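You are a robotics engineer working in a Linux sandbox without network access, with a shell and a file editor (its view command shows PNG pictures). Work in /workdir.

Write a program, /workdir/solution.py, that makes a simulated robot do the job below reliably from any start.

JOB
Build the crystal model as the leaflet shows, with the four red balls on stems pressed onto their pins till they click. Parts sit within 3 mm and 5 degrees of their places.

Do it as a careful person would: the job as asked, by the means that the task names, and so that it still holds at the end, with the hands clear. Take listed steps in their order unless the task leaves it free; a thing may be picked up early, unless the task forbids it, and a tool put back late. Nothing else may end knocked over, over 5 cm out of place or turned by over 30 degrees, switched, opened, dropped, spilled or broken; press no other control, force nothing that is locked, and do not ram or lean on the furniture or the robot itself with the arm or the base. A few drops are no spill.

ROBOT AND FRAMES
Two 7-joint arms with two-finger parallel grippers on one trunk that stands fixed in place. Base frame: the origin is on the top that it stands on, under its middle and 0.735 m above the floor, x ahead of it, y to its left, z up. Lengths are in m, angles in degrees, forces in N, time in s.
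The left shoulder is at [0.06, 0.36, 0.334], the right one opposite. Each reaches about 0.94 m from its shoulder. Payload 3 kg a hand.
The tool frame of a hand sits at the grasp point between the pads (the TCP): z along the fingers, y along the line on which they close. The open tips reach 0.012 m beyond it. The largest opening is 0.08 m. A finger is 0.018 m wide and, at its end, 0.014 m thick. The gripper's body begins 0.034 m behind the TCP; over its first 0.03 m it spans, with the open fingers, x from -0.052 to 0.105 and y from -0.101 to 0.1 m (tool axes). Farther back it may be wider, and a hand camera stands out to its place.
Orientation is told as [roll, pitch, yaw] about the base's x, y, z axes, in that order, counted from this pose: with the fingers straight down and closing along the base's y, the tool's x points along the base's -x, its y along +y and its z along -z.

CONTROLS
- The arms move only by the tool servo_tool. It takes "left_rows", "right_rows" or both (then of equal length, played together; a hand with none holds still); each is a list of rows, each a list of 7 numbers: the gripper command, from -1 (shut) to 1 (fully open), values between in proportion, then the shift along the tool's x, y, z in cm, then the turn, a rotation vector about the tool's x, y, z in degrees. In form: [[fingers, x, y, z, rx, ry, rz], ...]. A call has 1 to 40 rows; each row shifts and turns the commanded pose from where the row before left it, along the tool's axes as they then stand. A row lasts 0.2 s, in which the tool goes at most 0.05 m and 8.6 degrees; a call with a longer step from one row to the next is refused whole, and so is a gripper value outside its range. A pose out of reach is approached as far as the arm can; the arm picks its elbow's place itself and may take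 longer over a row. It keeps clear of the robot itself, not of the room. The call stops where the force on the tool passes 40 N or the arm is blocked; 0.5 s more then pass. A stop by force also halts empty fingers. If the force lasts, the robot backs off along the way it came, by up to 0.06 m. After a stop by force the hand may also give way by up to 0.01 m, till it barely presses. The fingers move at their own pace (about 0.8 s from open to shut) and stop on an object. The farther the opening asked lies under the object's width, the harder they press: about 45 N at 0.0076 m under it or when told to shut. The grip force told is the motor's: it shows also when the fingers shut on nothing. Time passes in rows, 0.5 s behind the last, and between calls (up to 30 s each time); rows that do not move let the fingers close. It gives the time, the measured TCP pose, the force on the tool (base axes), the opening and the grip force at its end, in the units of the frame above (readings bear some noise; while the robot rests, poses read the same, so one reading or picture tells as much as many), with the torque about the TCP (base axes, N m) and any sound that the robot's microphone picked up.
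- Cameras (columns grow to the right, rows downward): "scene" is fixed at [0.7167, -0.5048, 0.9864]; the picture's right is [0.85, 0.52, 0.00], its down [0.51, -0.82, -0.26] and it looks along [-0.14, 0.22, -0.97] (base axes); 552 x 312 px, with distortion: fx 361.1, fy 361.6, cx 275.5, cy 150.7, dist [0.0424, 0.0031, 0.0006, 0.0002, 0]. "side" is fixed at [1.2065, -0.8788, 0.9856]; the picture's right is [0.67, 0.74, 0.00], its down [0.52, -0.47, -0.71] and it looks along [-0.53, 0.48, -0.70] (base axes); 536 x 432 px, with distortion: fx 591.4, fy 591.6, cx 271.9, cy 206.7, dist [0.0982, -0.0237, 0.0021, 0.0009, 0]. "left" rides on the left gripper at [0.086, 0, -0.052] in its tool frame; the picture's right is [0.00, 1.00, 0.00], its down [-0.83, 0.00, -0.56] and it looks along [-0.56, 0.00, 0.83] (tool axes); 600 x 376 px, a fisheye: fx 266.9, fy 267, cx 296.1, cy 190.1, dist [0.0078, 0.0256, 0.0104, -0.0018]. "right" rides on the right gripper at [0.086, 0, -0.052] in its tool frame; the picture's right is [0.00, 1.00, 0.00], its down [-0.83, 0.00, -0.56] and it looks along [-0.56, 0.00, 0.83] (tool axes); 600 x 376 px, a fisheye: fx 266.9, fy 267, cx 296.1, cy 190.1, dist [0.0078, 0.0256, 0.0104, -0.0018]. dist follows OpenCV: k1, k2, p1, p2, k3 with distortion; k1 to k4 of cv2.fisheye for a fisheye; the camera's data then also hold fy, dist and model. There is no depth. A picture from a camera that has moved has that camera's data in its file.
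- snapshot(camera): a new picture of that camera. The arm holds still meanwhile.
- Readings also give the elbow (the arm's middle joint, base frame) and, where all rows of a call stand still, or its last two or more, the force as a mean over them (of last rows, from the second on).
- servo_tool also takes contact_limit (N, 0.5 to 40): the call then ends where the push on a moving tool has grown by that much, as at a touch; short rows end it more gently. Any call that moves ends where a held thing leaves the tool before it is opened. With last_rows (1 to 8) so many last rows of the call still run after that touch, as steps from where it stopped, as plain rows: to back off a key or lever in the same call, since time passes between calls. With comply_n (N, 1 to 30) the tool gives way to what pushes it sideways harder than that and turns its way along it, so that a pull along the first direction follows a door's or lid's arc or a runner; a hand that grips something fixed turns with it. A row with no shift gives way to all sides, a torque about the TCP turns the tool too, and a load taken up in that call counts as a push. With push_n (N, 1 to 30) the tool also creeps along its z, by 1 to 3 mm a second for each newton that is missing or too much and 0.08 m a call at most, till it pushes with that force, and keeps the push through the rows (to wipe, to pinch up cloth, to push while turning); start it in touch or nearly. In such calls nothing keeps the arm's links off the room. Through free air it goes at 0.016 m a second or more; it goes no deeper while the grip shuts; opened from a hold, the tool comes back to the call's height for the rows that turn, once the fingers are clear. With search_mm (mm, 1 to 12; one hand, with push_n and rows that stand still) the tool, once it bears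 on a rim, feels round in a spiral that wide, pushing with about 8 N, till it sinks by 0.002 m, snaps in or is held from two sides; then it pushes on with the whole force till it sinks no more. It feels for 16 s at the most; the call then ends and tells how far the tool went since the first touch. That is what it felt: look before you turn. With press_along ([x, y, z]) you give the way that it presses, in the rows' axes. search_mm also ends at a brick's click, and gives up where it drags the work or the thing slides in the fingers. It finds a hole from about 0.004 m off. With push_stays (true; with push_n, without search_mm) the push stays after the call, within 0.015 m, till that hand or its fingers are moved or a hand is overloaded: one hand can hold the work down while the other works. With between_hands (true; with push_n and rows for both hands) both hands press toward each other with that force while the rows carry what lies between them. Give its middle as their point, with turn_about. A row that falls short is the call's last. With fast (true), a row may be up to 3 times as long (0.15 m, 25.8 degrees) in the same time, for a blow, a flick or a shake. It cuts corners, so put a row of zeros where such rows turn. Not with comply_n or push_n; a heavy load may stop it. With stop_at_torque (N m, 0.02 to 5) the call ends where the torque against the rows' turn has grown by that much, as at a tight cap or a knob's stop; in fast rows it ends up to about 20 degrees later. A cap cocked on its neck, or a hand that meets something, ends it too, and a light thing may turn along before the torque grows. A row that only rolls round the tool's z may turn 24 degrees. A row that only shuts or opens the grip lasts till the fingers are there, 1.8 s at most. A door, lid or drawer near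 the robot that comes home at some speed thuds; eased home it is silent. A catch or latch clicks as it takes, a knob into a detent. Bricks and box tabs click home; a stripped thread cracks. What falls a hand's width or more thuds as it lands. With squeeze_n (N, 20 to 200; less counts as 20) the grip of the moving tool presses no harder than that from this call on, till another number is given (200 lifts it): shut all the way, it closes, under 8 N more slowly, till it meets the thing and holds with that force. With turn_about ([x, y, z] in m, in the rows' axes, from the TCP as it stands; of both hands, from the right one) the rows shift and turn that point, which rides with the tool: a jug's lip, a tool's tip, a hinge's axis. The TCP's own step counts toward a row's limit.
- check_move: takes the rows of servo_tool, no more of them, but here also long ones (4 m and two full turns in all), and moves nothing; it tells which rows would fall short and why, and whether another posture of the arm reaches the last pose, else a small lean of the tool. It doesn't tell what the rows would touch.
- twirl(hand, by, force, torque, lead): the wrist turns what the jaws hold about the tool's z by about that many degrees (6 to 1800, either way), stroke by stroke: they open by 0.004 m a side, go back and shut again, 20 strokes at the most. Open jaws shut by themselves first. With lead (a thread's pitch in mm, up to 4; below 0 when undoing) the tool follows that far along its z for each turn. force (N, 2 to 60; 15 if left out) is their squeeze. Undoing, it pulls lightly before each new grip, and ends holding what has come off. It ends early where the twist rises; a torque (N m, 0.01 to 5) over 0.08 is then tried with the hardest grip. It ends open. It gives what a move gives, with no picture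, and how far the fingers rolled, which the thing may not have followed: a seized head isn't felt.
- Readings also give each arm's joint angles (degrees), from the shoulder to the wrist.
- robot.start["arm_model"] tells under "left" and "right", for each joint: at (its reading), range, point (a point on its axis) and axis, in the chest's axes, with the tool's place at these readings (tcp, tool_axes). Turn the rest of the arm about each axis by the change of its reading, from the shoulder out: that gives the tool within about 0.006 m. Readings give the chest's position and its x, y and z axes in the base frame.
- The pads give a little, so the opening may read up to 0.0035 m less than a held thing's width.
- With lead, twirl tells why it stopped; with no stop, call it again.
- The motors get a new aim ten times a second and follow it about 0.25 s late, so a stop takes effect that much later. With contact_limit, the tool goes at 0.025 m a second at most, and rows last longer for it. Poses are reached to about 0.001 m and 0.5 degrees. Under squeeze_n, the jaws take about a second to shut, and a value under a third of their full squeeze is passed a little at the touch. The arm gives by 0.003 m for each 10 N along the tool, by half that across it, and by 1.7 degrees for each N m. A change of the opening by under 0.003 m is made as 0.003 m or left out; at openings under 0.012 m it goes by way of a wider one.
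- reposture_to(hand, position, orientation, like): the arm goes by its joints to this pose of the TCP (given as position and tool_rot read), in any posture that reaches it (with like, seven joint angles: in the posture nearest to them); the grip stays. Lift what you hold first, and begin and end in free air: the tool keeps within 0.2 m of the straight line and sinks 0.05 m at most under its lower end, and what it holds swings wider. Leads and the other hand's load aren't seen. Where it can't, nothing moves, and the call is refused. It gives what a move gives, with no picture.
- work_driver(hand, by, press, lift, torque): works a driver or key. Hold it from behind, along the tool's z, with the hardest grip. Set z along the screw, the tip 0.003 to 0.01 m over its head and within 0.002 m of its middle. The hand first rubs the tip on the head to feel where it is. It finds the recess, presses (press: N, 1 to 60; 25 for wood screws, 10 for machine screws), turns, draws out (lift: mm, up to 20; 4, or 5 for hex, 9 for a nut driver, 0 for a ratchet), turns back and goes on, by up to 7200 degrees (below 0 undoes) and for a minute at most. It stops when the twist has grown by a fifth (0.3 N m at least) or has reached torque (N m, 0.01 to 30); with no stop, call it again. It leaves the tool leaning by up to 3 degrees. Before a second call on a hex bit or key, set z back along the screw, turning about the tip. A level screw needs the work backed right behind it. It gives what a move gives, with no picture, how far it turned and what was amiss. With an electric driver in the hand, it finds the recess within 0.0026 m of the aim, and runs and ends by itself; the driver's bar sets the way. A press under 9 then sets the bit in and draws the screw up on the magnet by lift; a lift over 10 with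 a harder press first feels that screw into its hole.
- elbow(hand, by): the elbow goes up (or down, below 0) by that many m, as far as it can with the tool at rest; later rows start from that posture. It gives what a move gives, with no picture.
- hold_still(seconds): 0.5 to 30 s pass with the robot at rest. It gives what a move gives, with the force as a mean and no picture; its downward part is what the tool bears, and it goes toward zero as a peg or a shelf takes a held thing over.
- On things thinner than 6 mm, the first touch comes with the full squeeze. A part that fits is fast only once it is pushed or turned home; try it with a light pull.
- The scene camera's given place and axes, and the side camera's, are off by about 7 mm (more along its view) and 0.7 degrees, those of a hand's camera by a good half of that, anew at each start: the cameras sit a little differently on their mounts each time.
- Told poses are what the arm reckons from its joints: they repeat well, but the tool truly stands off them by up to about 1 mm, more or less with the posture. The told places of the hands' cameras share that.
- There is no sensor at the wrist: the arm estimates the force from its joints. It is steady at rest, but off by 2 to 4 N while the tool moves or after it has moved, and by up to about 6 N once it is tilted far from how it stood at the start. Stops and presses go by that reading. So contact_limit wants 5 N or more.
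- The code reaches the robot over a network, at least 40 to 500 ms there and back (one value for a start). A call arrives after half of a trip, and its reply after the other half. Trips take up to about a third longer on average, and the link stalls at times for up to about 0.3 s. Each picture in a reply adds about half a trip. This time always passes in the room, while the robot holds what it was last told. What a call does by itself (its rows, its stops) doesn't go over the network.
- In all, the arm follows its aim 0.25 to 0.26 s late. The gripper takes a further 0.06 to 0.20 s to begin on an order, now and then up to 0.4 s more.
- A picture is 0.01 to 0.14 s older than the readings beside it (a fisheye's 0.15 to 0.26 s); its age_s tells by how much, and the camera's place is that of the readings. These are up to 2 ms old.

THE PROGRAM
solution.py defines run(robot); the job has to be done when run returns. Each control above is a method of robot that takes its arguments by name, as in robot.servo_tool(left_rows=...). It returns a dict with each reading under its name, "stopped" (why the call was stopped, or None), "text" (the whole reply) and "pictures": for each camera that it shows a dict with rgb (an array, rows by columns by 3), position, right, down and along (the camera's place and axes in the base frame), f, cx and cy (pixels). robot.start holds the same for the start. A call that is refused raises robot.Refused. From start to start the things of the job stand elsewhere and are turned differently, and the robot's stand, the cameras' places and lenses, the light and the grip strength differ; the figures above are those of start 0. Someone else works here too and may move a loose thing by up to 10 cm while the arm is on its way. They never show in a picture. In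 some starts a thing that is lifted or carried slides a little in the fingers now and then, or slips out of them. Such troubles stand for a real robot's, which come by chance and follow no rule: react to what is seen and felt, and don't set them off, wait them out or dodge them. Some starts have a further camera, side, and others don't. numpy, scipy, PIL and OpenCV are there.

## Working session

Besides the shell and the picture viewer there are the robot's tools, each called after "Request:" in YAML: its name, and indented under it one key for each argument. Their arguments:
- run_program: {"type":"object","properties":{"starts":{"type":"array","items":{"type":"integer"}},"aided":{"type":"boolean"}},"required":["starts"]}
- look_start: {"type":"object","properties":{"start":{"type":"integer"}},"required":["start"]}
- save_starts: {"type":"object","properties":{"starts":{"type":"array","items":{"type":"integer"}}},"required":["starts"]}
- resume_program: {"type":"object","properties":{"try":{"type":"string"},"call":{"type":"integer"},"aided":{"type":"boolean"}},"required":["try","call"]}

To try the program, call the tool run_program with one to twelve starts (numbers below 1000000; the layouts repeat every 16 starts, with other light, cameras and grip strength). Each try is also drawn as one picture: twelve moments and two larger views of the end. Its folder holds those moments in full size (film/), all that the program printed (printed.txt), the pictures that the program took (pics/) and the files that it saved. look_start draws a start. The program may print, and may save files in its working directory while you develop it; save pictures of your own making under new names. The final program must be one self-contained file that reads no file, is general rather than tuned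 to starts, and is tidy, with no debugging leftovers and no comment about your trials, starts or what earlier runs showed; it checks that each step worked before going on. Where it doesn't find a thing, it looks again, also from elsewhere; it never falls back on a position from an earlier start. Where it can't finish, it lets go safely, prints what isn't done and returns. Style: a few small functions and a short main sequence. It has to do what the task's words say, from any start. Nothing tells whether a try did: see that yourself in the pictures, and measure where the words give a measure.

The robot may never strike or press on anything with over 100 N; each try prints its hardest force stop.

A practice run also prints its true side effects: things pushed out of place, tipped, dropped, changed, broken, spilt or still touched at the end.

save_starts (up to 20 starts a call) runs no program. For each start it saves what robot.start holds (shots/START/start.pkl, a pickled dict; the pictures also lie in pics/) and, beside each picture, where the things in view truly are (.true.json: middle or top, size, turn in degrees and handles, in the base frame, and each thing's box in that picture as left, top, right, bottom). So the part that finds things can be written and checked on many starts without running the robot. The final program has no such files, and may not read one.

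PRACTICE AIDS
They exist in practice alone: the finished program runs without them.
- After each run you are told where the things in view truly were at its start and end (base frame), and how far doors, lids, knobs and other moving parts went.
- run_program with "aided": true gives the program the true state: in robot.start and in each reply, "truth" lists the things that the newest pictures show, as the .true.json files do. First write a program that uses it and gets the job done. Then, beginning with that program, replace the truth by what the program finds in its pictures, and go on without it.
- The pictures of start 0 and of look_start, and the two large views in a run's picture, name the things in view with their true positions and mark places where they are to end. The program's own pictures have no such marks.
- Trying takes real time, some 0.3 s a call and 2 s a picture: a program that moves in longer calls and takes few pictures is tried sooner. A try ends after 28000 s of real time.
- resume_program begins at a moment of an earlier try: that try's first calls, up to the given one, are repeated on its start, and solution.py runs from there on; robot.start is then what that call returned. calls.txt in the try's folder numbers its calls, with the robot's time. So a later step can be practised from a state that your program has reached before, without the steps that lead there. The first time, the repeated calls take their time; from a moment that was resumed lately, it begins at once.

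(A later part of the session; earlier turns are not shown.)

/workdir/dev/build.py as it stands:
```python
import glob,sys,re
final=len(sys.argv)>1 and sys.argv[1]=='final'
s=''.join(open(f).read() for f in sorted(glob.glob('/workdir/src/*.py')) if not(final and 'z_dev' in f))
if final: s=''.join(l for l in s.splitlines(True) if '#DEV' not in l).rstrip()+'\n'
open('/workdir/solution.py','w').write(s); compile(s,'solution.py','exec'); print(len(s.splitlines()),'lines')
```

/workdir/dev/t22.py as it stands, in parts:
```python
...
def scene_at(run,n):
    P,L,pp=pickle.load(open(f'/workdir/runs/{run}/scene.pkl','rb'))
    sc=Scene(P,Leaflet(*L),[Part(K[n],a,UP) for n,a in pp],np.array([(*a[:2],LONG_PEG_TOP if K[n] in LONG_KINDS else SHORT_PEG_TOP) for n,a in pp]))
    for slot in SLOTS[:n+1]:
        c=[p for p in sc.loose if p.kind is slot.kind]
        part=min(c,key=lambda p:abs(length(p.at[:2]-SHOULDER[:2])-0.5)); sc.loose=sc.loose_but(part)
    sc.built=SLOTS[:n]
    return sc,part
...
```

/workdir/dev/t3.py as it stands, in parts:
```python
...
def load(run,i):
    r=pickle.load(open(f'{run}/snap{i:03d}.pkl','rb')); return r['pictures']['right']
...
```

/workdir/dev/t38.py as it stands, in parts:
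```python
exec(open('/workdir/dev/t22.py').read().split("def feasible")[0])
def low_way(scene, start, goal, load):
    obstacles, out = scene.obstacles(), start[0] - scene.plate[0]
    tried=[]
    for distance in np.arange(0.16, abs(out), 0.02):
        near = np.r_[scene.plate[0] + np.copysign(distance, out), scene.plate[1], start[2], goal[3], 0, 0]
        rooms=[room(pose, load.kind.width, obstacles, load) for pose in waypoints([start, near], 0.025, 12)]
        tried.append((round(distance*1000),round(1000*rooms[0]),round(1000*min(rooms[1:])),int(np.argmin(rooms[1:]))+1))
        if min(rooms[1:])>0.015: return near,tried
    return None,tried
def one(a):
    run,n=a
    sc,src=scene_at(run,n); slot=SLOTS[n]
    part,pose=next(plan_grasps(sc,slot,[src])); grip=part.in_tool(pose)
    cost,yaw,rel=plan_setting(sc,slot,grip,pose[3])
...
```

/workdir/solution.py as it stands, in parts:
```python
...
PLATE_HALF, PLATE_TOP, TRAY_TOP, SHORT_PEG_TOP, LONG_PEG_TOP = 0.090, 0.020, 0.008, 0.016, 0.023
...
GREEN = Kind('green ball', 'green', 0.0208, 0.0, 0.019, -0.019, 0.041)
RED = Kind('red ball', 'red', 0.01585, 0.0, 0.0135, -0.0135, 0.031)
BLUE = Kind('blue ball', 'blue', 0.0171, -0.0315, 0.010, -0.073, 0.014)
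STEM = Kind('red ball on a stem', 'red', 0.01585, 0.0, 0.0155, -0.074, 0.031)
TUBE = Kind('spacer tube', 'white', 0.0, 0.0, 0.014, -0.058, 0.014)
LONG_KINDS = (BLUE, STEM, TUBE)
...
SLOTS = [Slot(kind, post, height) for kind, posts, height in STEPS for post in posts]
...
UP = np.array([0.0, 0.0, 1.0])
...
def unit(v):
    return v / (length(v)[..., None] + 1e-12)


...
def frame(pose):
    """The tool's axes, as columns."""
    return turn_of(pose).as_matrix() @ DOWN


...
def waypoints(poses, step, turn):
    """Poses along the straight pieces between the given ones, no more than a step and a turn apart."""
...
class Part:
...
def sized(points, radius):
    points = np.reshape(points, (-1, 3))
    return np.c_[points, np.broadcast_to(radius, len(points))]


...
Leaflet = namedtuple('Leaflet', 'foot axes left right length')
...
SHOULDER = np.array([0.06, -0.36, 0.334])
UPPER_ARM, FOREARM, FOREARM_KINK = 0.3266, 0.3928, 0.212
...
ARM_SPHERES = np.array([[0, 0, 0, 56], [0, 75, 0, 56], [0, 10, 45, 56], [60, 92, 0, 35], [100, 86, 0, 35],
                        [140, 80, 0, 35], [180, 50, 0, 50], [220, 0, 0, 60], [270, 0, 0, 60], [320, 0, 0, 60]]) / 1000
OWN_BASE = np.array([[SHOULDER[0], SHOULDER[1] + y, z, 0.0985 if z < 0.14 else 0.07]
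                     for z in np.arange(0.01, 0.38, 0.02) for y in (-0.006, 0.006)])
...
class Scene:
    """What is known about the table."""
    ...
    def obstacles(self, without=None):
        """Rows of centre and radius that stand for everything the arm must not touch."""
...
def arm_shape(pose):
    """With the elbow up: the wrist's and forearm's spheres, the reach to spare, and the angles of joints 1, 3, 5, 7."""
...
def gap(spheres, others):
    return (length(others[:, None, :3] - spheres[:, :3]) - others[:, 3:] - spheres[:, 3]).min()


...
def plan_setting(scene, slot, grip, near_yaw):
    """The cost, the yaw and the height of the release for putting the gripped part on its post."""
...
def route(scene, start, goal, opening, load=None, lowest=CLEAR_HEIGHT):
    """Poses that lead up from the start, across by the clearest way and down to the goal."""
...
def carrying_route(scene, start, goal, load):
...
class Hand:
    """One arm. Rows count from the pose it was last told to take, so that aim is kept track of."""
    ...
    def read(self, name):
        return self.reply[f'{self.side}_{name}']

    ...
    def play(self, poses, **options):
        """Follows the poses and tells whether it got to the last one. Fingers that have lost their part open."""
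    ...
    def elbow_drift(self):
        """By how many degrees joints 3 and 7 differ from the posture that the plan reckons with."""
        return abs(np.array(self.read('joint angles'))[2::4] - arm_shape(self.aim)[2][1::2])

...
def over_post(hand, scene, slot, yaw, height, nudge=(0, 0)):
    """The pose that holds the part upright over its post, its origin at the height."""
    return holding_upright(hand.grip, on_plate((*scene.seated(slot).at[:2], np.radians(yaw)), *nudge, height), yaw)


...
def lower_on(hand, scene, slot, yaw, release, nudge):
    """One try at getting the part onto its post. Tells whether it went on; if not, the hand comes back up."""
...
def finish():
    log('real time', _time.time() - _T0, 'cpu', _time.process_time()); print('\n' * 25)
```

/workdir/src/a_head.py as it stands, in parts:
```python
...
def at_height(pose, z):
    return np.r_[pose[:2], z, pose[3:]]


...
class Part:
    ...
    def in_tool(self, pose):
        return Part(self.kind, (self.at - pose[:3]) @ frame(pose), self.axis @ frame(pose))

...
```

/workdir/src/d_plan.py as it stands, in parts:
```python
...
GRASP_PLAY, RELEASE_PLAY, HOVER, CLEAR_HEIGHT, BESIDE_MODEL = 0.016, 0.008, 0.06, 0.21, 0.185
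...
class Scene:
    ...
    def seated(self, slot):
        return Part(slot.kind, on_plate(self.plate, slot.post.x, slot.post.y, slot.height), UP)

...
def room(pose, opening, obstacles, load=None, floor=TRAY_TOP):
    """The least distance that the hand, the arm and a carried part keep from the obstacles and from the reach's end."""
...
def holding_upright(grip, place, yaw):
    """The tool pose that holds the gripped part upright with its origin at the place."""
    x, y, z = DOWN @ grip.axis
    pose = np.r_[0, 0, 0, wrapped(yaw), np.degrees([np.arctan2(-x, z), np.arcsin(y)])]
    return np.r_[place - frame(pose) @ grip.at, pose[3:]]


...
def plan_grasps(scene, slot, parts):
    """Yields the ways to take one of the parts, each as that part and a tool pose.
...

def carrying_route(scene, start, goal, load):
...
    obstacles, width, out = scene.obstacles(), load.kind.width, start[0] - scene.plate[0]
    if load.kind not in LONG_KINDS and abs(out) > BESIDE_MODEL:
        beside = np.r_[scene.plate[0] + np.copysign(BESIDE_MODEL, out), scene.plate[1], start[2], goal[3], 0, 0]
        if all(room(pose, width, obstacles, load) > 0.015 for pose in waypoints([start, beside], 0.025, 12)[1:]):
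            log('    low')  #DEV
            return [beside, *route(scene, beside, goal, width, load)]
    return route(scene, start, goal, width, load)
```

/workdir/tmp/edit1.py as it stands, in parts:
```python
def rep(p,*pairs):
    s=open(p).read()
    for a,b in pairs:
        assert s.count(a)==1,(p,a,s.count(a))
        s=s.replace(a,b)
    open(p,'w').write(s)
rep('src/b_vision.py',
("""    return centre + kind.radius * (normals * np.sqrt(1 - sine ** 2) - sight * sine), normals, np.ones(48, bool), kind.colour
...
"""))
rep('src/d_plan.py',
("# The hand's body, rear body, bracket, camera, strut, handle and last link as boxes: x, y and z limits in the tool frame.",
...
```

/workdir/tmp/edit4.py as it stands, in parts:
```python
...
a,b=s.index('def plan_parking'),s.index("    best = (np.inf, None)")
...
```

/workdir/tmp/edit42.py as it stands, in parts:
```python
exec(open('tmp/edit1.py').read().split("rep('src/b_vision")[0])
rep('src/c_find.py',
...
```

Request:
run_program:
  starts: [164,170,172,175]

```text
start 164: the program ran to its end; ended at 744 s after 396 calls; force stops 0; side effects: none; picture: runs/031_start164/film.png
truly, at the start (base frame, m): strontium ball middle [0.705, -0.329, 0.027], turned -3.0 degrees; spacer tube middle [0.204, -0.291, 0.044], turned -8.0 degrees; strontium ball middle [0.709, -0.257, 0.027], turned -3.0 degrees; strontium ball middle [0.777, -0.332, 0.027], turned -3.0 degrees; spacer tube middle [0.252, -0.298, 0.044], turned -8.0 degrees; strontium ball middle [0.781, -0.261, 0.027], turned -3.0 degrees; strontium ball middle [0.849, -0.336, 0.027], turned -3.0 degrees; spacer tube middle [0.349, -0.311, 0.044], turned -8.0 degrees; strontium ball middle [0.853, -0.264, 0.027], turned -3.0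 degrees; strontium ball middle [0.921, -0.34, 0.027], turned -3.0 degrees; spacer tube middle [0.398, -0.318, 0.044], turned -8.0 degrees; strontium ball middle [0.925, -0.268, 0.027], turned -3.0 degrees; oxygen ball middle [0.713, -0.185, 0.022], turned -3.0 degrees; oxygen ball middle [0.785, -0.189, 0.022], turned -3.0 degrees; titanium ball middle [0.301, -0.305, 0.049], turned -8.0 degrees; oxygen stem middle [0.218, -0.212, 0.053], turned 82.0 degrees
truly, at the end (base frame, m): strontium ball middle [0.495, -0.185, 0.041], turned 26.0 degrees; spacer tube middle [0.605, -0.295, 0.096], turned -6.0 degrees; strontium ball middle [0.605, -0.185, 0.041], turned 19.0 degrees; strontium ball middle [0.495, -0.295, 0.041], turned 8.0 degrees; spacer tube middle [0.495, -0.294, 0.096], turned 5.0 degrees; strontium ball middle [0.605, -0.295, 0.041], turned 20.0 degrees; strontium ball middle [0.496, -0.185, 0.151], turned 10.0 degrees; spacer tube middle [0.605, -0.185, 0.096], turned 10.0 degrees; strontium ball middle [0.496, -0.295, 0.151], turned -70.0 degrees; strontium ball middle [0.606, -0.185, 0.151], turned -94.0 degrees; spacer tube middle [0.496, -0.185, 0.096], turned 13.0 degrees; strontium ball middle [0.605, -0.295, 0.151], turned -99.0 degrees; oxygen ball middle [0.55, -0.24, 0.041], turned -1.0 degrees; oxygen ball middle [0.55, -0.239, 0.151], turned -1.0 degrees; titanium ball middle [0.55, -0.24, 0.096], turned 10.0 degrees; oxygen stem middle [0.55, -0.295, 0.067], turned -52.0 degrees

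start 170: the program ran to its end; ended at 878 s after 398 calls; force stops 0; side effects: none; picture: runs/031_start170/film.png
truly, at the start (base frame, m): strontium ball middle [0.7, -0.373, 0.027], turned 2.0 degrees; spacer tube middle [0.17, -0.274, 0.044], turned -25.0 degrees; strontium ball middle [0.698, -0.301, 0.027], turned 2.0 degrees; strontium ball middle [0.772, -0.37, 0.027], turned 2.0 degrees; spacer tube middle [0.214, -0.295, 0.044], turned -25.0 degrees; strontium ball middle [0.77, -0.298, 0.027], turned 2.0 degrees; strontium ball middle [0.844, -0.367, 0.027], turned 2.0 degrees; spacer tube middle [0.303, -0.336, 0.044], turned -25.0 degrees; strontium ball middle [0.842, -0.295, 0.027], turned 2.0 degrees; strontium ball middle [0.916, -0.365, 0.027], turned 2.0 degrees; spacer tube middle [0.347, -0.357, 0.044], turned -25.0 degrees; strontium ball middle [0.914, -0.293, 0.027], turned 2.0 degrees; oxygen ball middle [0.695, -0.229, 0.022], turned 2.0 degrees; oxygen ball middle [0.767, -0.226, 0.022], turned 2.0 degrees; titanium ball middle [0.258, -0.316, 0.049], turned -25.0 degrees; oxygen stem middle [0.206, -0.203, 0.053], turned 65.0 degrees
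truly, at the end (base frame, m): strontium ball middle [0.605, -0.294, 0.041], turned 18.0 degrees; spacer tube middle [0.606, -0.295, 0.096], turned -62.0 degrees; strontium ball middle [0.495, -0.185, 0.041], turned 12.0 degrees; strontium ball middle [0.606, -0.185, 0.041], turned 18.0 degrees; spacer tube middle [0.495, -0.294, 0.096], turned 29.0 degrees; strontium ball middle [0.496, -0.295, 0.041], turned 11.0 degrees; strontium ball middle [0.496, -0.185, 0.151], turned 18.0 degrees; spacer tube middle [0.605, -0.184, 0.096], turned 0.0 degrees; strontium ball middle [0.496, -0.295, 0.151], turned 13.0 degrees; strontium ball middle [0.605, -0.185, 0.151], turned -87.0 degrees; spacer tube middle [0.495, -0.184, 0.096], turned 4.0 degrees; strontium ball middle [0.605, -0.295, 0.151], turned -92.0 degrees; oxygen ball middle [0.551, -0.24, 0.151], turned -100.0 degrees; oxygen ball middle [0.551, -0.24, 0.041], turned 42.0 degrees; titanium ball middle [0.551, -0.239, 0.096], turned -22.0 degrees; oxygen stem middle [0.55, -0.295, 0.067], turned -73.0 degrees

start 172: the program ran to its end; ended at 718 s after 401 calls; force stops 0; side effects: none; picture: runs/031_start172/film.png
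truly, at the start (base frame, m): strontium ball middle [0.717, -0.313, 0.027], turned -20.0 degrees; spacer tube middle [0.193, -0.278, 0.044], turned -26.0 degrees; strontium ball middle [0.742, -0.246, 0.027], turned -20.0 degrees; strontium ball middle [0.785, -0.338, 0.027], turned -20.0 degrees; spacer tube middle [0.237, -0.3, 0.044], turned -26.0 degrees; strontium ball middle [0.809, -0.27, 0.027], turned -20.0 degrees; strontium ball middle [0.852, -0.363, 0.027], turned -20.0 degrees; spacer tube middle [0.325, -0.342, 0.044], turned -26.0 degrees; strontium ball middle [0.877, -0.295, 0.027], turned -20.0 degrees; strontium ball middle [0.92, -0.387, 0.027], turned -20.0 degrees; spacer tube middle [0.37, -0.363, 0.044], turned -26.0 degrees; strontium ball middle [0.945, -0.319, 0.027], turned -20.0 degrees; oxygen ball middle [0.766, -0.178, 0.022], turned -20.0 degrees; oxygen ball middle [0.834, -0.203, 0.022], turned -20.0 degrees; titanium ball middle [0.281, -0.321, 0.049], turned -26.0 degrees; oxygen stem middle [0.23, -0.207, 0.053], turned 64.0 degrees
truly, at the end (base frame, m): strontium ball middle [0.495, -0.185, 0.041], turned 5.0 degrees; spacer tube middle [0.606, -0.295, 0.096], turned -30.0 degrees; strontium ball middle [0.605, -0.185, 0.041], turned 15.0 degrees; strontium ball middle [0.495, -0.294, 0.041], turned 8.0 degrees; spacer tube middle [0.495, -0.295, 0.096], turned 19.0 degrees; strontium ball middle [0.605, -0.295, 0.041], turned 3.0 degrees; strontium ball middle [0.495, -0.185, 0.151], turned 10.0 degrees; spacer tube middle [0.605, -0.185, 0.096], turned -12.0 degrees; strontium ball middle [0.496, -0.295, 0.151], turned -114.0 degrees; strontium ball middle [0.606, -0.295, 0.151], turned -108.0 degrees; spacer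 tube middle [0.495, -0.185, 0.096], turned 5.0 degrees; strontium ball middle [0.606, -0.185, 0.151], turned -143.0 degrees; oxygen ball middle [0.55, -0.24, 0.041], turned -5.0 degrees; oxygen ball middle [0.551, -0.24, 0.151], turned -1.0 degrees; titanium ball middle [0.55, -0.24, 0.096], turned -20.0 degrees; oxygen stem middle [0.55, -0.295, 0.067], turned -68.0 degrees

start 175: the program ran to its end; ended at 825 s after 397 calls; force stops 0; side effects: none; picture: runs/031_start175/film.png
truly, at the start (base frame, m): strontium ball middle [0.741, -0.37, 0.027], turned 6.0 degrees; spacer tube middle [0.205, -0.361, 0.044], turned -3.0 degrees; strontium ball middle [0.733, -0.298, 0.027], turned 6.0 degrees; strontium ball middle [0.813, -0.362, 0.027], turned 6.0 degrees; spacer tube middle [0.254, -0.364, 0.044], turned -3.0 degrees; strontium ball middle [0.805, -0.29, 0.027], turned 6.0 degrees; strontium ball middle [0.884, -0.354, 0.027], turned 6.0 degrees; spacer tube middle [0.352, -0.369, 0.044], turned -3.0 degrees; strontium ball middle [0.876, -0.283, 0.027], turned 6.0 degrees; strontium ball middle [0.956, -0.346, 0.027], turned 6.0 degrees; spacer tube middle [0.401, -0.372, 0.044], turned -3.0 degrees; strontium ball middle [0.948, -0.275, 0.027], turned 6.0 degrees; oxygen ball middle [0.725, -0.227, 0.022], turned 6.0 degrees; oxygen ball middle [0.797, -0.219, 0.022], turned 6.0 degrees; titanium ball middle [0.303, -0.366, 0.049], turned -3.0 degrees; oxygen stem middle [0.212, -0.282, 0.053], turned 87.0 degrees
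truly, at the end (base frame, m): strontium ball middle [0.605, -0.185, 0.041], turned 23.0 degrees; spacer tube middle [0.605, -0.295, 0.096], turned 28.0 degrees; strontium ball middle [0.496, -0.185, 0.041], turned 16.0 degrees; strontium ball middle [0.606, -0.295, 0.041], turned 21.0 degrees; spacer tube middle [0.495, -0.294, 0.096], turned -7.0 degrees; strontium ball middle [0.495, -0.294, 0.041], turned 16.0 degrees; strontium ball middle [0.496, -0.294, 0.151], turned -99.0 degrees; spacer tube middle [0.606, -0.185, 0.096], turned 12.0 degrees; strontium ball middle [0.495, -0.185, 0.151], turned -89.0 degrees; strontium ball middle [0.605, -0.185, 0.151], turned -114.0 degrees; spacer tube middle [0.495, -0.186, 0.096], turned 14.0 degrees; strontium ball middle [0.605, -0.295, 0.151], turned -105.0 degrees; oxygen ball middle [0.55, -0.239, 0.041], turned 25.0 degrees; oxygen ball middle [0.55, -0.24, 0.151], turned 26.0 degrees; titanium ball middle [0.551, -0.239, 0.096], turned 10.0 degrees; oxygen stem middle [0.55, -0.295, 0.067], turned -46.0 degrees
```

```bash
cd /workdir; python3 dev/anom.py 031 | cut -c1-220; for s in 164 170 172 175; do echo $s low $(grep -c '^    low' runs/031_start$s/log.txt); grep carried runs/031_start$s/log.txt | sed 's/ *carried //' | tr '\n' ' '; echo; done; grep -h carried runs/030_start159/log.txt | head -3
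```

```text
===== 031_start164 slots 19 real time 1.08e+03 cpu 78.8 | 
10 spacer t=441  spacer tube [397.0 -318.1 66.0] [37.1 -0.0 0.0] short 0 
   #35 ! slid [0.49 0.85 -9.5] 0.422 0.641
   #35 grip [-0.85 0.40 9.9] axis [0.35 -0.04 0.00] share 0.641 gap 13.3
===== 031_start170 slots 19 real time 1.23e+03 cpu 83.3 | 
===== 031_start172 slots 19 real time 1.06e+03 cpu 80.8 | 
5 blue t=203  blue ball [280.6 -320.6 81.0] [-4.9 30.0 -0.00] short 0 
   #18 filled 0.548
10 spacer t=420  spacer tube [369.2 -363.0 66.0] [29.4 -0.0 0.0] short 0 
   #37 move [495.0 -186.2 149.0] [60.0 0.51 0.42]  stopped in row 20 the force on the tool change None [-0.10 0.60 -1.0] [13.5 5.2 8.2 143.1 -1.9 32.4 -36.7]
===== 031_start175 slots 19 real time 1.18e+03 cpu 76.9 | 
164 low 7
[1.6 0.66] [9.8 0.46] [9.7 2.2] [6.6 0.67] [10.0 1.9] [2.0 0.21] [3.6 0.60] [5.4 0.91] [12.8 2.3] [20.7 0.22] [5.1 0.77] [6.3 0.46] [1.4 0.26] [6.0 1.7] [3.1 0.09] [6.5 0.31] [3.9 0.56] [4.0 0.75] [0.20 0.68] 
170 low 7
[14.6 1.3] [9.5 0.64] [6.6 1.5] [4.2 1.1] [3.1 0.22] [2.5 0.02] [4.5 0.64] [0.80 1.1] [5.9 2.5] [22.9 0.41] [9.0 0.35] [8.7 1.2] [1.7 0.24] [11.5 3.7] [9.1 1.3] [12.0 0.41] [5.8 0.83] [3.0 1.4] [2.4 0.04] 
172 low 9
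[6.1 1.1] [10.9 0.03] [12.1 2.8] [11.4 1.9] [6.8 1.4] [3.2 0.47] [5.1 0.58] [2.6 0.70] [5.0 0.51] [21.1 0.17] [8.2 0.78] [5.0 1.8] [1.0 0.32] [2.2 0.66] [8.1 0.65] [11.1 0.18] [16.1 0.75] [44.0 10.1] [46.8 17.5] 
175 low 8
[8.3 0.86] [13.0 0.62] [9.3 1.9] [4.0 0.52] [3.6 0.43] [6.7 0.10] [7.6 0.44] [2.6 1.2] [6.3 2.8] [17.4 0.16] [10.3 1.0] [11.8 1.8] [5.0 0.89] [5.5 1.4] [7.4 0.88] [9.9 0.66] [27.6 1.1] [10.6 3.2] [43.5 16.0] 
```

View /workdir/runs/031_start175/film.png

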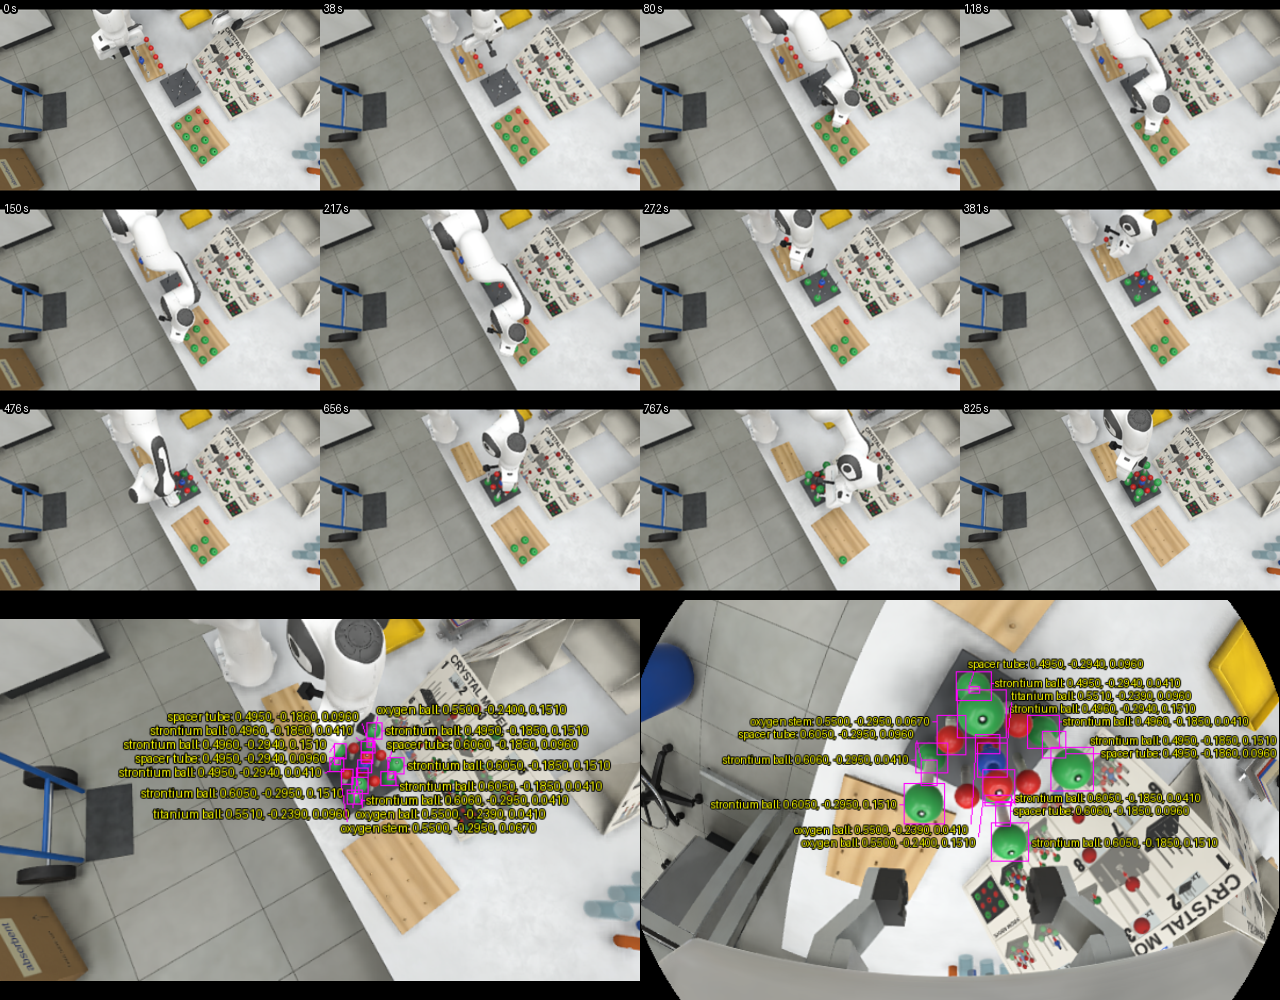

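```bash
cd /workdir && cat dev/resume_stem.py; grep -n '^== 1[5678]' runs/031_start175/log.txt; grep -n calib runs/031_start175/log.txt; sed -n '372,397p' runs/031_start175/calls.txt | tr '\n' ';'; grep -h -A12 '^== 18' runs/031_start175/log.txt | cut -c1-200
```

```text
import sys,re,pickle,numpy as np,subprocess
run,n=sys.argv[1],int(sys.argv[2])
subprocess.run(['python3','dev/build.py'])
P,L,pp=pickle.load(open(f'runs/{run}/scene.pkl','rb'))
log=open(f'runs/{run}/log.txt').read()
m=re.search(r'calib \d+ \d+ \[(.*?)\] \[(.*?)\]',log)
mount=np.r_[np.array(m[1].split(),float)/1000,np.radians(np.array(m[2].split(),float))]
blocks=log.split('\n== ')[1:n+2]
taken=[np.array(re.findall(r'  plan [a-z ]+\[(.*?)\]',b)[-1 if i<n else 0].split(),float)/1000 for i,b in enumerate(blocks)]
gone={int(np.argmin([np.linalg.norm(a-t) for _,a in pp])) for t in taken}
print(len(gone))
open('solution.py','a').write(f'''

def run(robot):
    K = {{k.name: k for k in (GREEN, RED, BLUE, STEM, TUBE)}}
    pp = {[(k,a.tolist()) for k,a in pp]}
    hand = Hand(robot, 'right', helper=Hand(robot, 'left')); hand.mount = np.array({mount.tolist()})
    scene = Scene(np.array({P.tolist()}), Leaflet(np.array({L[0].tolist()}), np.array({L[1].tolist()}), {float(L[2])}, {float(L[3])}, {float(L[4])}),
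        [Part(K[k], np.array(a), UP) for i, (k, a) in enumerate(pp) if i not in {gone}],
        np.array([(*a[:2], LONG_PEG_TOP if K[k] in LONG_KINDS else SHORT_PEG_TOP) for k, a in pp]), SLOTS[:{n}])
    hand.opening, hand.grip = 0, Part(STEM, np.zeros(3), np.array([0, 0, -1.0]))
    for slot in SLOTS[{n}:{n}+1]:
        log('==', len(scene.built), slot.kind.name, slot.post, 't', hand.reply['t'])
        persist(partial(fill, hand, scene, slot), 10)
    finish()
''')
323:== 15 green ball Post(x=-0.055, y=0.055, tip=0.17) t 656
342:== 16 green ball Post(x=-0.055, y=-0.055, tip=0.17) t 695
360:== 17 green ball Post(x=0.055, y=-0.055, tip=0.17) t 732
379:== 18 green ball Post(x=0.055, y=0.055, tip=0.17) t 773
4:calib 95 14 [-4.5 4.3 -11.2] [-0.31 0.13 0.25] 0.479
372 771.8 s servo_tool;373 773.4 s servo_tool;374 773.7 s snapshot;375 779.8 s servo_tool;376 782.1 s reposture_to;377 782.4 s check_move;378 785.2 s servo_tool;379 786.4 s reposture_to;380 786.7 s snapshot;381 788.9 s servo_tool;382 791.5 s servo_tool;383 793.3 s servo_tool;384 795.8 s servo_tool;385 797.2 s servo_tool;386 797.5 s snapshot;387 806.5 s servo_tool;388 806.8 s snapshot;389 809.1 s servo_tool;390 812.2 s servo_tool;391 813.8 s servo_tool;392 815.4 s servo_tool;393 815.8 s snapshot;394 820.2 s servo_tool;395 823.2 s reposture_to;396 824.4 s reposture_to;397 824.8 s snapshot;== 18 green ball Post(x=0.055, y=0.055, tip=0.17) t 773
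  plan green ball [955.6 -347.1 27.0] [180.8 42.0 0.00] short 9.02 cost 23.1 room 6.8 
    elbow [8.9 50.8] [0.10 1.9] 2.3
    drift [3.4 4.8]
    redrift [1.4 2.3] [0.28 -0.76 -0.16]
    hover [-0.55 -0.37 -0.00] share 0.594 q [-0.20 72.9 1.4 53.8 -3.7 11.1 -177.7]
      #59 hover
    shut [3.6 -0.11 8.3] [-1.8 -0.40 0.0] drift [2.0 2.4]
    grip [3.8 0.39 8.5] axis [-0.30 -1.3 -0.27] share 0.781 gap 39.7
      #60 grip
  setting 0.483 60 0.151
    low
    carried [43.5 16.0]
```

```bash
cd /workdir && cat > dev/resume_carry.py <<'E'
import sys,re,pickle,numpy as np,subprocess
run,n,mode=sys.argv[1],int(sys.argv[2]),sys.argv[3]
subprocess.run(['python3','dev/build.py'])
P,L,pp=pickle.load(open(f'runs/{run}/scene.pkl','rb'))
log=open(f'runs/{run}/log.txt').read()
m=re.search(r'calib \d+ \d+ \[(.*?)\] \[(.*?)\]',log)
mount=np.r_[np.array(m[1].split(),float)/1000,np.radians(np.array(m[2].split(),float))]
blocks=log.split('\n== ')[1:n+2]
taken=[np.array(re.findall(r'  plan [a-z ]+\[(.*?)\]',b)[-1 if i<n else 0].split(),float)/1000 for i,b in enumerate(blocks)]
gone={int(np.argmin([np.linalg.norm(a-t) for _,a in pp])) for t in taken}
at=np.array(re.search(r'grip \[(.*?)\]',blocks[-1])[1].split(),float)/1000
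open('solution.py','a').write(f'''

def true_room(hand, scene):
    pose = hand.pose; x, y, z = frame(pose).T; q = hand.read('joint angles'); t = np.radians(-q[6])
    link = -np.cos(t) * x - np.sin(t) * y; wrist = pose[:3] - 0.207 * z - 0.088 * link; hinge = np.cross(link, z)
    elbow = np.array(hand.read('elbow')); d = unit(wrist - elbow); w = unit(wrist - SHOULDER); e = unit(elbow - SHOULDER - w * (w @ (elbow - SHOULDER)))
    side = np.cross(w, e); f = Rotation.from_rotvec(-side * FOREARM_KINK).apply(d)
    s = sized(wrist + ARM_SPHERES[:, :3] @ [-f, hinge, link], ARM_SPHERES[:, 3]); ob = scene.obstacles()[len(OWN_BASE):]
    log('at', pose[:3] * 1000, pose[3:], 'drift', hand.elbow_drift(), 'true', 1000 * gap(s, ob), 'planned', 1000 * gap(arm_shape(pose)[0], ob), 'perp', f @ hinge, 'elbow', elbow * 1000, q)

def run(robot):
    K = {{k.name: k for k in (GREEN, RED, BLUE, STEM, TUBE)}}
    pp = {[(k,a.tolist()) for k,a in pp]}
    hand = Hand(robot, 'right', helper=Hand(robot, 'left')); hand.mount = np.array({mount.tolist()})
    scene = Scene(np.array({P.tolist()}), Leaflet(np.array({L[0].tolist()}), np.array({L[1].tolist()}), {float(L[2])}, {float(L[3])}, {float(L[4])}),
        [Part(K[k], np.array(a), UP) for i, (k, a) in enumerate(pp) if i not in {gone}],
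        np.array([(*a[:2], LONG_PEG_TOP if K[k] in LONG_KINDS else SHORT_PEG_TOP) for k, a in pp]), SLOTS[:{n}])
    hand.opening, hand.grip = 0, Part(GREEN, np.array({at.tolist()}), UP @ frame(hand.pose))
    slot = SLOTS[{n}]; cost, yaw, release = plan_setting(scene, slot, hand.grip, hand.aim[3]); goal = over_post(hand, scene, slot, yaw, 0.209)
    way = carrying_route(scene, hand.aim, goal, hand.grip) if {mode!r} != 'old' else route(scene, hand.aim, goal, 0.041, hand.grip)
    way = waypoints([hand.aim, *way], 0.04, 8); true_room(hand, scene)
    for k in range(0, len(way) - 1, 4):
        hand.play([hand.aim] + way[k + 1:k + 5]); true_room(hand, scene)
    lower_on(hand, scene, slot, yaw, release, (0, 0)); true_room(hand, scene)
    finish()
''')
E
python3 dev/resume_carry.py 031_start175 18 new
```

```text
1453 lines
```

Request:
resume_program:
  try: "031_start175"
  call: 386

```text
start 175: the program ran to its end; ended at 822 s after 12 calls; force stops 0; side effects: cm low3 is still touched; picture: runs/032_start175/film.png
truly, at the start (base frame, m): strontium ball middle [0.741, -0.37, 0.027], turned 6.0 degrees; spacer tube middle [0.205, -0.361, 0.044], turned -3.0 degrees; strontium ball middle [0.733, -0.298, 0.027], turned 6.0 degrees; strontium ball middle [0.813, -0.362, 0.027], turned 6.0 degrees; spacer tube middle [0.254, -0.364, 0.044], turned -3.0 degrees; strontium ball middle [0.805, -0.29, 0.027], turned 6.0 degrees; strontium ball middle [0.884, -0.354, 0.027], turned 6.0 degrees; spacer tube middle [0.352, -0.369, 0.044], turned -3.0 degrees; strontium ball middle [0.876, -0.283, 0.027], turned 6.0 degrees; strontium ball middle [0.956, -0.346, 0.027], turned 6.0 degrees; spacer tube middle [0.401, -0.372, 0.044],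 turned -3.0 degrees; strontium ball middle [0.948, -0.275, 0.027], turned 6.0 degrees; oxygen ball middle [0.725, -0.227, 0.022], turned 6.0 degrees; oxygen ball middle [0.797, -0.219, 0.022], turned 6.0 degrees; titanium ball middle [0.303, -0.366, 0.049], turned -3.0 degrees; oxygen stem middle [0.212, -0.282, 0.053], turned 87.0 degrees
truly, at the end (base frame, m): strontium ball middle [0.605, -0.185, 0.041], turned 23.0 degrees; spacer tube middle [0.605, -0.295, 0.096], turned 28.0 degrees; strontium ball middle [0.496, -0.185, 0.041], turned 16.0 degrees; strontium ball middle [0.606, -0.295, 0.041], turned 21.0 degrees; spacer tube middle [0.495, -0.294, 0.096], turned -7.0 degrees; strontium ball middle [0.495, -0.294, 0.041], turned 16.0 degrees; strontium ball middle [0.496, -0.294, 0.151], turned -99.0 degrees; spacer tube middle [0.606, -0.185, 0.096], turned 12.0 degrees; strontium ball middle [0.495, -0.185, 0.151], turned -89.0 degrees; strontium ball middle [0.606, -0.185, 0.153], turned -114.0 degrees; spacer tube middle [0.495, -0.186, 0.096], turned 14.0 degrees; strontium ball middle [0.605, -0.295, 0.151], turned -105.0 degrees; oxygen ball middle [0.55, -0.239, 0.041], turned 25.0 degrees; oxygen ball middle [0.55, -0.24, 0.151], turned 26.0 degrees; titanium ball middle [0.551, -0.239, 0.096], turned 10.0 degrees; oxygen stem middle [0.55, -0.295, 0.067], turned -46.0 degrees
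```

```bash
cd /workdir && grep '^at' runs/032_start175/log.txt | cut -c1-220; python3 dev/resume_carry.py 031_start175 18 old
```

```text
at [946.8 -347.5 91.4] [180.8 42.0 -0.00] drift [0.70 0.89] true 57.8 planned 59.3 perp -0.000357 elbow [386.0 -356.9 351.1] [0.30 72.4 0.70 54.5 -1.5 11.1 -179.1]
at [906.2 -327.5 91.0] [157.8 33.7 -0.00] drift [21.0 18.5] true 55.3 planned 36.7 perp 0.00346 elbow [373.9 -295.2 397.8] [17.0 65.0 -21.0 66.7 1.1 21.1 -146.1]
at [865.5 -306.7 90.6] [134.8 25.8 0.0] drift [29.7 17.5] true 62.6 planned 60.7 perp -0.00163 elbow [359.9 -257.0 414.0] [26.3 62.9 -29.7 69.3 6.5 37.5 -124.5]
at [826.2 -286.3 91.3] [112.2 18.0 -0.19] drift [30.8 15.1] true 79 planned 72.5 perp 0.00179 elbow [350.9 -246.1 428.9] [29.2 60.3 -30.8 70.6 11.2 50.4 -105.6]
at [785.3 -266.3 90.6] [88.6 10.1 -0.10] drift [31.9 16.6] true 90.1 planned 81.4 perp -0.00116 elbow [338.1 -235.7 452.1] [32.3 56.1 -31.9 77.0 19.7 55.6 -87.9]
at [744.1 -244.6 91.7] [65.9 2.1 0.00] drift [31.5 17.0] true 87.4 planned 77.7 perp 0.00172 elbow [315.9 -229.9 490.0] [35.7 48.7 -31.5 89.7 28.1 51.1 -71.3]
at [734.3 -240.6 202.9] [59.9 -0.10 0.0] drift [36.6 14.3] true 189 planned 185 perp 0.000423 elbow [278.1 -241.9 546.0] [39.9 37.0 -36.6 92.8 24.9 58.5 -64.2]
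at [692.8 -219.7 239.8] [59.8 13.9 0.10] drift [42.2 13.2] true 193 planned 212 perp -0.00183 elbow [254.1 -221.0 557.1] [48.9 35.2 -42.2 91.2 13.0 71.3 -54.6]
at [609.0 -178.5 240.2] [60.1 41.8 -0.30] drift [45.0 14.8] true 113 planned 138 perp -0.000724 elbow [234.0 -170.2 535.0] [60.5 40.8 -45.0 87.2 -0.70 93.6 -44.5]
at [609.1 -178.0 212.6] [60.2 42.3 0.15] drift [43.5 16.4] true 86.8 planned 115 perp 0.00156 elbow [241.0 -166.0 525.0] [59.4 42.9 -43.5 87.7 0.20 91.7 -44.1]
at [609.9 -177.5 156.2] [59.6 42.8 -0.37] drift [42.2 17.3] true 34.4 planned 67.5 perp -0.00157 elbow [251.4 -152.9 499.0] [58.6 48.2 -42.2 88.3 2.9 87.1 -42.7]
1453 lines
```

Request:
resume_program:
  try: "031_start175"
  call: 386

```text
start 175: the program ran to its end; ended at 818 s after 10 calls; force stops 0; side effects: cm low3 is still touched; picture: runs/033_start175/film.png
truly, at the start (base frame, m): strontium ball middle [0.741, -0.37, 0.027], turned 6.0 degrees; spacer tube middle [0.205, -0.361, 0.044], turned -3.0 degrees; strontium ball middle [0.733, -0.298, 0.027], turned 6.0 degrees; strontium ball middle [0.813, -0.362, 0.027], turned 6.0 degrees; spacer tube middle [0.254, -0.364, 0.044], turned -3.0 degrees; strontium ball middle [0.805, -0.29, 0.027], turned 6.0 degrees; strontium ball middle [0.884, -0.354, 0.027], turned 6.0 degrees; spacer tube middle [0.352, -0.369, 0.044], turned -3.0 degrees; strontium ball middle [0.876, -0.283, 0.027], turned 6.0 degrees; strontium ball middle [0.956, -0.346, 0.027], turned 6.0 degrees; spacer tube middle [0.401, -0.372, 0.044], turned -3.0 degrees; strontium ball middle [0.948, -0.275, 0.027], turned 6.0 degrees; oxygen ball middle [0.725, -0.227, 0.022], turned 6.0 degrees; oxygen ball middle [0.797, -0.219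, 0.022], turned 6.0 degrees; titanium ball middle [0.303, -0.366, 0.049], turned -3.0 degrees; oxygen stem middle [0.212, -0.282, 0.053], turned 87.0 degrees
truly, at the end (base frame, m): strontium ball middle [0.605, -0.185, 0.041], turned 23.0 degrees; spacer tube middle [0.605, -0.295, 0.096], turned 28.0 degrees; strontium ball middle [0.496, -0.185, 0.041], turned 16.0 degrees; strontium ball middle [0.606, -0.295, 0.041], turned 21.0 degrees; spacer tube middle [0.495, -0.294, 0.096], turned -7.0 degrees; strontium ball middle [0.495, -0.294, 0.041], turned 16.0 degrees; strontium ball middle [0.496, -0.294, 0.151], turned -99.0 degrees; spacer tube middle [0.606, -0.185, 0.096], turned 12.0 degrees; strontium ball middle [0.495, -0.185, 0.151], turned -89.0 degrees; strontium ball middle [0.606, -0.185, 0.151], turned -114.0 degrees; spacer tube middle [0.495, -0.186, 0.096], turned 14.0 degrees; strontium ball middle [0.605, -0.295, 0.151], turned -105.0 degrees; oxygen ball middle [0.55, -0.239, 0.041], turned 25.0 degrees; oxygen ball middle [0.55, -0.24, 0.151], turned 26.0 degrees; titanium ball middle [0.551, -0.239, 0.096], turned 10.0 degrees; oxygen stem middle [0.55, -0.295, 0.067], turned -46.0 degrees
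```

```bash
cd /workdir && grep '^at' runs/033_start175/log.txt | cut -c1-220
```

```text
at [946.6 -347.3 91.2] [180.8 42.0 -0.00] drift [0.70 0.88] true 57.6 planned 59.2 perp 0.000848 elbow [386.0 -357.0 350.9] [0.30 72.4 0.70 54.5 -1.5 11.1 -179.1]
at [946.5 -347.6 239.4] [180.8 42.0 -0.00] drift [0.50 0.39] true 152 planned 153 perp 0.00175 elbow [367.1 -357.1 446.9] [0.50 55.2 0.50 63.6 -0.70 19.3 -179.6]
at [814.0 -349.9 239.7] [180.8 42.0 -0.00] drift [1.0 2.9] true 105 planned 108 perp 0.000269 elbow [291.2 -360.8 563.7] [-0.60 30.5 1.0 107.3 -3.6 0.20 -177.1]
at [748.2 -317.8 240.3] [158.4 42.1 -0.22] drift [49.4 49.1] true 94.4 planned 119 perp -0.00108 elbow [238.9 -234.0 576.1] [51.8 31.2 -49.4 120.2 0.20 2.1 -143.9]
at [705.4 -275.2 239.6] [128.1 42.0 -0.07] drift [71.0 41.4] true 107 planned 137 perp -0.000734 elbow [186.9 -131.0 529.0] [78.3 47.2 -71.0 117.1 8.7 28.6 -113.9]
at [662.5 -231.2 240.4] [97.8 41.8 0.07] drift [74.3 35.9] true 83.5 planned 147 perp -0.000138 elbow [176.0 -100.1 493.0] [82.1 55.8 -74.3 104.7 13.0 61.6 -89.6]
at [620.2 -189.1 240.3] [67.6 42.2 0.30] drift [73.4 32.7] true 80.3 planned 136 perp -0.00105 elbow [202.0 -98.0 468.0] [76.9 60.7 -73.4 88.9 19.8 91.8 -67.3]
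at [609.3 -178.2 212.5] [60.0 41.9 -0.22] drift [70.7 31.9] true 61.4 planned 116 perp 0.00159 elbow [210.9 -99.3 458.9] [74.9 61.9 -70.7 87.2 22.9 95.1 -59.6]
at [610.2 -177.1 155.1] [60.0 43.2 -0.22] drift [67.0 32.3] true 4.97 planned 65 perp -0.00151 elbow [220.1 -93.0 430.9] [73.2 66.3 -67.0 86.9 25.3 92.0 -57.9]
```

```bash
cd /workdir && python3 - <<'E'
exec(open('tmp/edit1.py').read().split("rep('src/b_vision")[0])
s=open('src/d_plan.py').read()
i=s.index('def carrying_route')
s=s[:i]+'''def carrying_route(scene, start, goal, load):
    """The route to a post. A ball rises only beside the model, if there is room, as it rolls far after a high fall."""
    obstacles, width, out = scene.obstacles(), load.kind.width, start[0] - scene.plate[0]
    if load.kind not in LONG_KINDS and abs(out) > BESIDE_MODEL:
        beside = np.r_[scene.plate[0] + np.copysign(BESIDE_MODEL, out), scene.plate[1], start[2], goal[3], 0, 0]
        low = [np.r_[(start[:3] + 2 * beside[:3]) / 3, start[3], 0, 0], beside]
        if all(room(pose, width, obstacles, load) > 0.015 for pose in waypoints([start, *low], 0.025, 12)[1:]):
            log('    low')  #DEV
            return low + route(scene, beside, goal, width, load)
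    return route(scene, start, goal, width, load)
'''
open('src/d_plan.py','w').write(s)
s=open('dev/t38.py').read()
open('dev/t39.py','w').write('''exec(open('/workdir/dev/t22.py').read().split("def feasible")[0])
def one(a):
    run,n=a
    sc,src=scene_at(run,n); slot=SLOTS[n]
    part,pose=next(plan_grasps(sc,slot,[src])); grip=part.in_tool(pose)
    cost,yaw,rel=plan_setting(sc,slot,grip,pose[3])
    goal=holding_upright(grip,np.r_[sc.seated(slot).at[:2],0.19-slot.kind.foot],yaw); start=at_height(pose,pose[2]+0.06)
    old=route(sc,start,goal,slot.kind.width,grip); new=carrying_route(sc,start,goal,grip)
    rows=lambda w: len(waypoints([start]+w,0.04,8))
    return f"{n}:{'low' if new[0][2]<0.15 else 'HIGH'} {rows(old)}/{rows(new)}"
if __name__=='__main__':
    with mp.Pool() as p:
        for s in list(range(152,164))+[164]: print(s,*p.map(one,[(f'03{int(s==164)}_start{s}',n) for n in (3,4,15,16,17,18)]),sep='   ')
''')
E
python3 dev/t39.py; python3 dev/resume_carry.py 031_start175 18 new
```

```text
152   3:low 16/18   4:low 13/17   15:low 17/18   16:low 20/28   17:low 26/31   18:low 25/32
153   3:low 16/19   4:low 13/18   15:low 18/26   16:low 20/29   17:low 23/30   18:low 26/33
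154   3:low 16/20   4:low 13/16   15:low 18/20   16:low 17/20   17:low 21/26   18:low 23/28
155   3:low 15/17   4:low 13/16   15:low 19/26   16:low 20/28   17:low 26/31   18:low 25/32
156   3:low 16/21   4:low 13/17   15:low 18/22   16:low 22/30   17:low 26/33   18:low 28/36
157   3:low 15/19   4:low 13/18   15:low 17/19   16:low 17/21   17:low 23/27   18:low 24/29
158   3:low 16/17   4:low 13/17   15:low 21/28   16:low 22/30   17:low 26/31   18:low 28/36
159   3:low 16/19   4:low 13/17   15:low 22/30   16:low 26/35   17:low 26/34   18:low 28/36
160   3:low 15/19   4:low 13/16   15:low 17/20   16:low 17/20   17:low 23/28   18:low 26/30
161   3:low 15/20   4:low 12/16   15:low 18/20   16:low 17/19   17:low 23/28   18:low 23/27
162   3:low 16/19   4:low 13/14   15:low 18/26   16:low 19/27   17:low 27/32   18:low 25/32
163   3:low 15/18   4:low 13/16   15:low 17/19   16:low 18/26   17:low 27/32   18:low 26/31
164   3:low 16/19   4:low 13/16   15:low 18/20   16:low 18/27   17:low 27/36   18:low 25/30
1454 lines
```

Request:
resume_program:
  try: "031_start175"
  call: 386

```text
start 175: the program ran to its end; ended at 822 s after 12 calls; force stops 0; side effects: cm low3 is still touched; picture: runs/034_start175/film.png
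truly, at the start (base frame, m): strontium ball middle [0.741, -0.37, 0.027], turned 6.0 degrees; spacer tube middle [0.205, -0.361, 0.044], turned -3.0 degrees; strontium ball middle [0.733, -0.298, 0.027], turned 6.0 degrees; strontium ball middle [0.813, -0.362, 0.027], turned 6.0 degrees; spacer tube middle [0.254, -0.364, 0.044], turned -3.0 degrees; strontium ball middle [0.805, -0.29, 0.027], turned 6.0 degrees; strontium ball middle [0.884, -0.354, 0.027], turned 6.0 degrees; spacer tube middle [0.352, -0.369, 0.044], turned -3.0 degrees; strontium ball middle [0.876, -0.283, 0.027], turned 6.0 degrees; strontium ball middle [0.956, -0.346, 0.027], turned 6.0 degrees; spacer tube middle [0.401, -0.372, 0.044], turned -3.0 degrees; strontium ball middle [0.948, -0.275, 0.027], turned 6.0 degrees; oxygen ball middle [0.725, -0.227, 0.022], turned 6.0 degrees; oxygen ball middle [0.797, -0.219, 0.022], turned 6.0 degrees; titanium ball middle [0.303, -0.366, 0.049], turned -3.0 degrees; oxygen stem middle [0.212, -0.282, 0.053], turned 87.0 degrees
truly, at the end (base frame, m): strontium ball middle [0.605, -0.185, 0.041], turned 23.0 degrees; spacer tube middle [0.605, -0.295, 0.096], turned 28.0 degrees; strontium ball middle [0.496, -0.185, 0.041], turned 16.0 degrees; strontium ball middle [0.606, -0.295, 0.041], turned 21.0 degrees; spacer tube middle [0.495, -0.294, 0.096], turned -7.0 degrees; strontium ball middle [0.495, -0.294, 0.041], turned 16.0 degrees; strontium ball middle [0.496, -0.294, 0.151], turned -99.0 degrees; spacer tube middle [0.606, -0.185, 0.096], turned 12.0 degrees; strontium ball middle [0.495, -0.185, 0.151], turned -89.0 degrees; strontium ball middle [0.606, -0.185, 0.152], turned -114.0 degrees; spacer tube middle [0.495,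 -0.186, 0.096], turned 14.0 degrees; strontium ball middle [0.605, -0.295, 0.151], turned -105.0 degrees; oxygen ball middle [0.55, -0.239, 0.041], turned 25.0 degrees; oxygen ball middle [0.55, -0.24, 0.151], turned 26.0 degrees; titanium ball middle [0.551, -0.239, 0.096], turned 10.0 degrees; oxygen stem middle [0.55, -0.295, 0.067], turned -46.0 degrees
```

```bash
cd /workdir && grep '^at' runs/034_start175/log.txt | cut -c1-220
```

```text
at [946.6 -347.3 91.2] [180.8 42.0 -0.00] drift [0.70 0.88] true 57.6 planned 59.2 perp 0.000848 elbow [386.0 -357.0 350.9] [0.30 72.4 0.70 54.5 -1.5 11.1 -179.1]
at [852.3 -299.6 91.4] [181.0 13.9 -0.19] drift [0.20 0.47] true 88.7 planned 88.6 perp 0.00258 elbow [366.0 -336.0 444.9] [4.6 55.6 -0.20 72.8 -0.70 37.7 -176.1]
at [796.5 -272.3 91.1] [165.6 0.10 -0.00] drift [1.6 0.77] true 104 planned 104 perp 0.0012 elbow [356.2 -321.0 465.9] [7.9 51.5 -1.6 76.0 1.5 52.5 -159.6]
at [779.3 -263.0 91.4] [135.8 -0.10 -0.00] drift [7.7 4.2] true 95.7 planned 93.8 perp -0.00089 elbow [345.9 -302.1 481.2] [13.7 48.7 -7.7 81.6 7.6 50.3 -132.1]
at [760.8 -253.3 91.0] [105.4 -0.00 0.10] drift [12.5 6.7] true 87 planned 83.8 perp -0.00151 elbow [333.9 -284.9 495.0] [18.8 46.2 -12.5 87.1 12.1 48.1 -103.4]
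at [743.2 -244.5 91.2] [75.2 -0.0 0.10] drift [18.9 10.5] true 82.5 planned 77.3 perp -0.00011 elbow [321.9 -264.0 504.2] [25.5 44.6 -18.9 91.7 18.3 46.9 -76.1]
at [734.4 -240.0 165.2] [59.9 -0.20 -0.20] drift [23.0 9.9] true 150 planned 147 perp -0.00186 elbow [293.1 -264.9 543.1] [29.5 36.5 -23.0 94.4 17.1 52.3 -59.8]
at [714.0 -230.4 239.8] [59.8 7.1 0.10] drift [27.4 9.0] true 218 planned 221 perp 0.00234 elbow [267.1 -262.2 567.0] [34.9 31.1 -27.4 91.5 9.3 65.4 -53.6]
at [630.1 -188.3 240.4] [60.1 34.8 -0.16] drift [29.2 8.9] true 143 planned 158 perp -0.000472 elbow [250.9 -216.0 557.0] [46.6 33.7 -29.2 88.5 -6.9 87.9 -40.2]
at [609.0 -178.0 212.8] [59.9 42.1 0.07] drift [29.8 10.6] true 97.5 planned 116 perp 0.00138 elbow [253.9 -196.1 539.1] [49.5 38.0 -29.8 87.8 -7.8 91.9 -38.2]
at [610.1 -177.3 155.3] [59.9 43.3 -0.44] drift [28.0 10.6] true 44.1 planned 64.5 perp -0.00176 elbow [267.9 -185.1 513.9] [48.2 43.3 -28.0 87.9 -7.1 87.7 -36.2]
```

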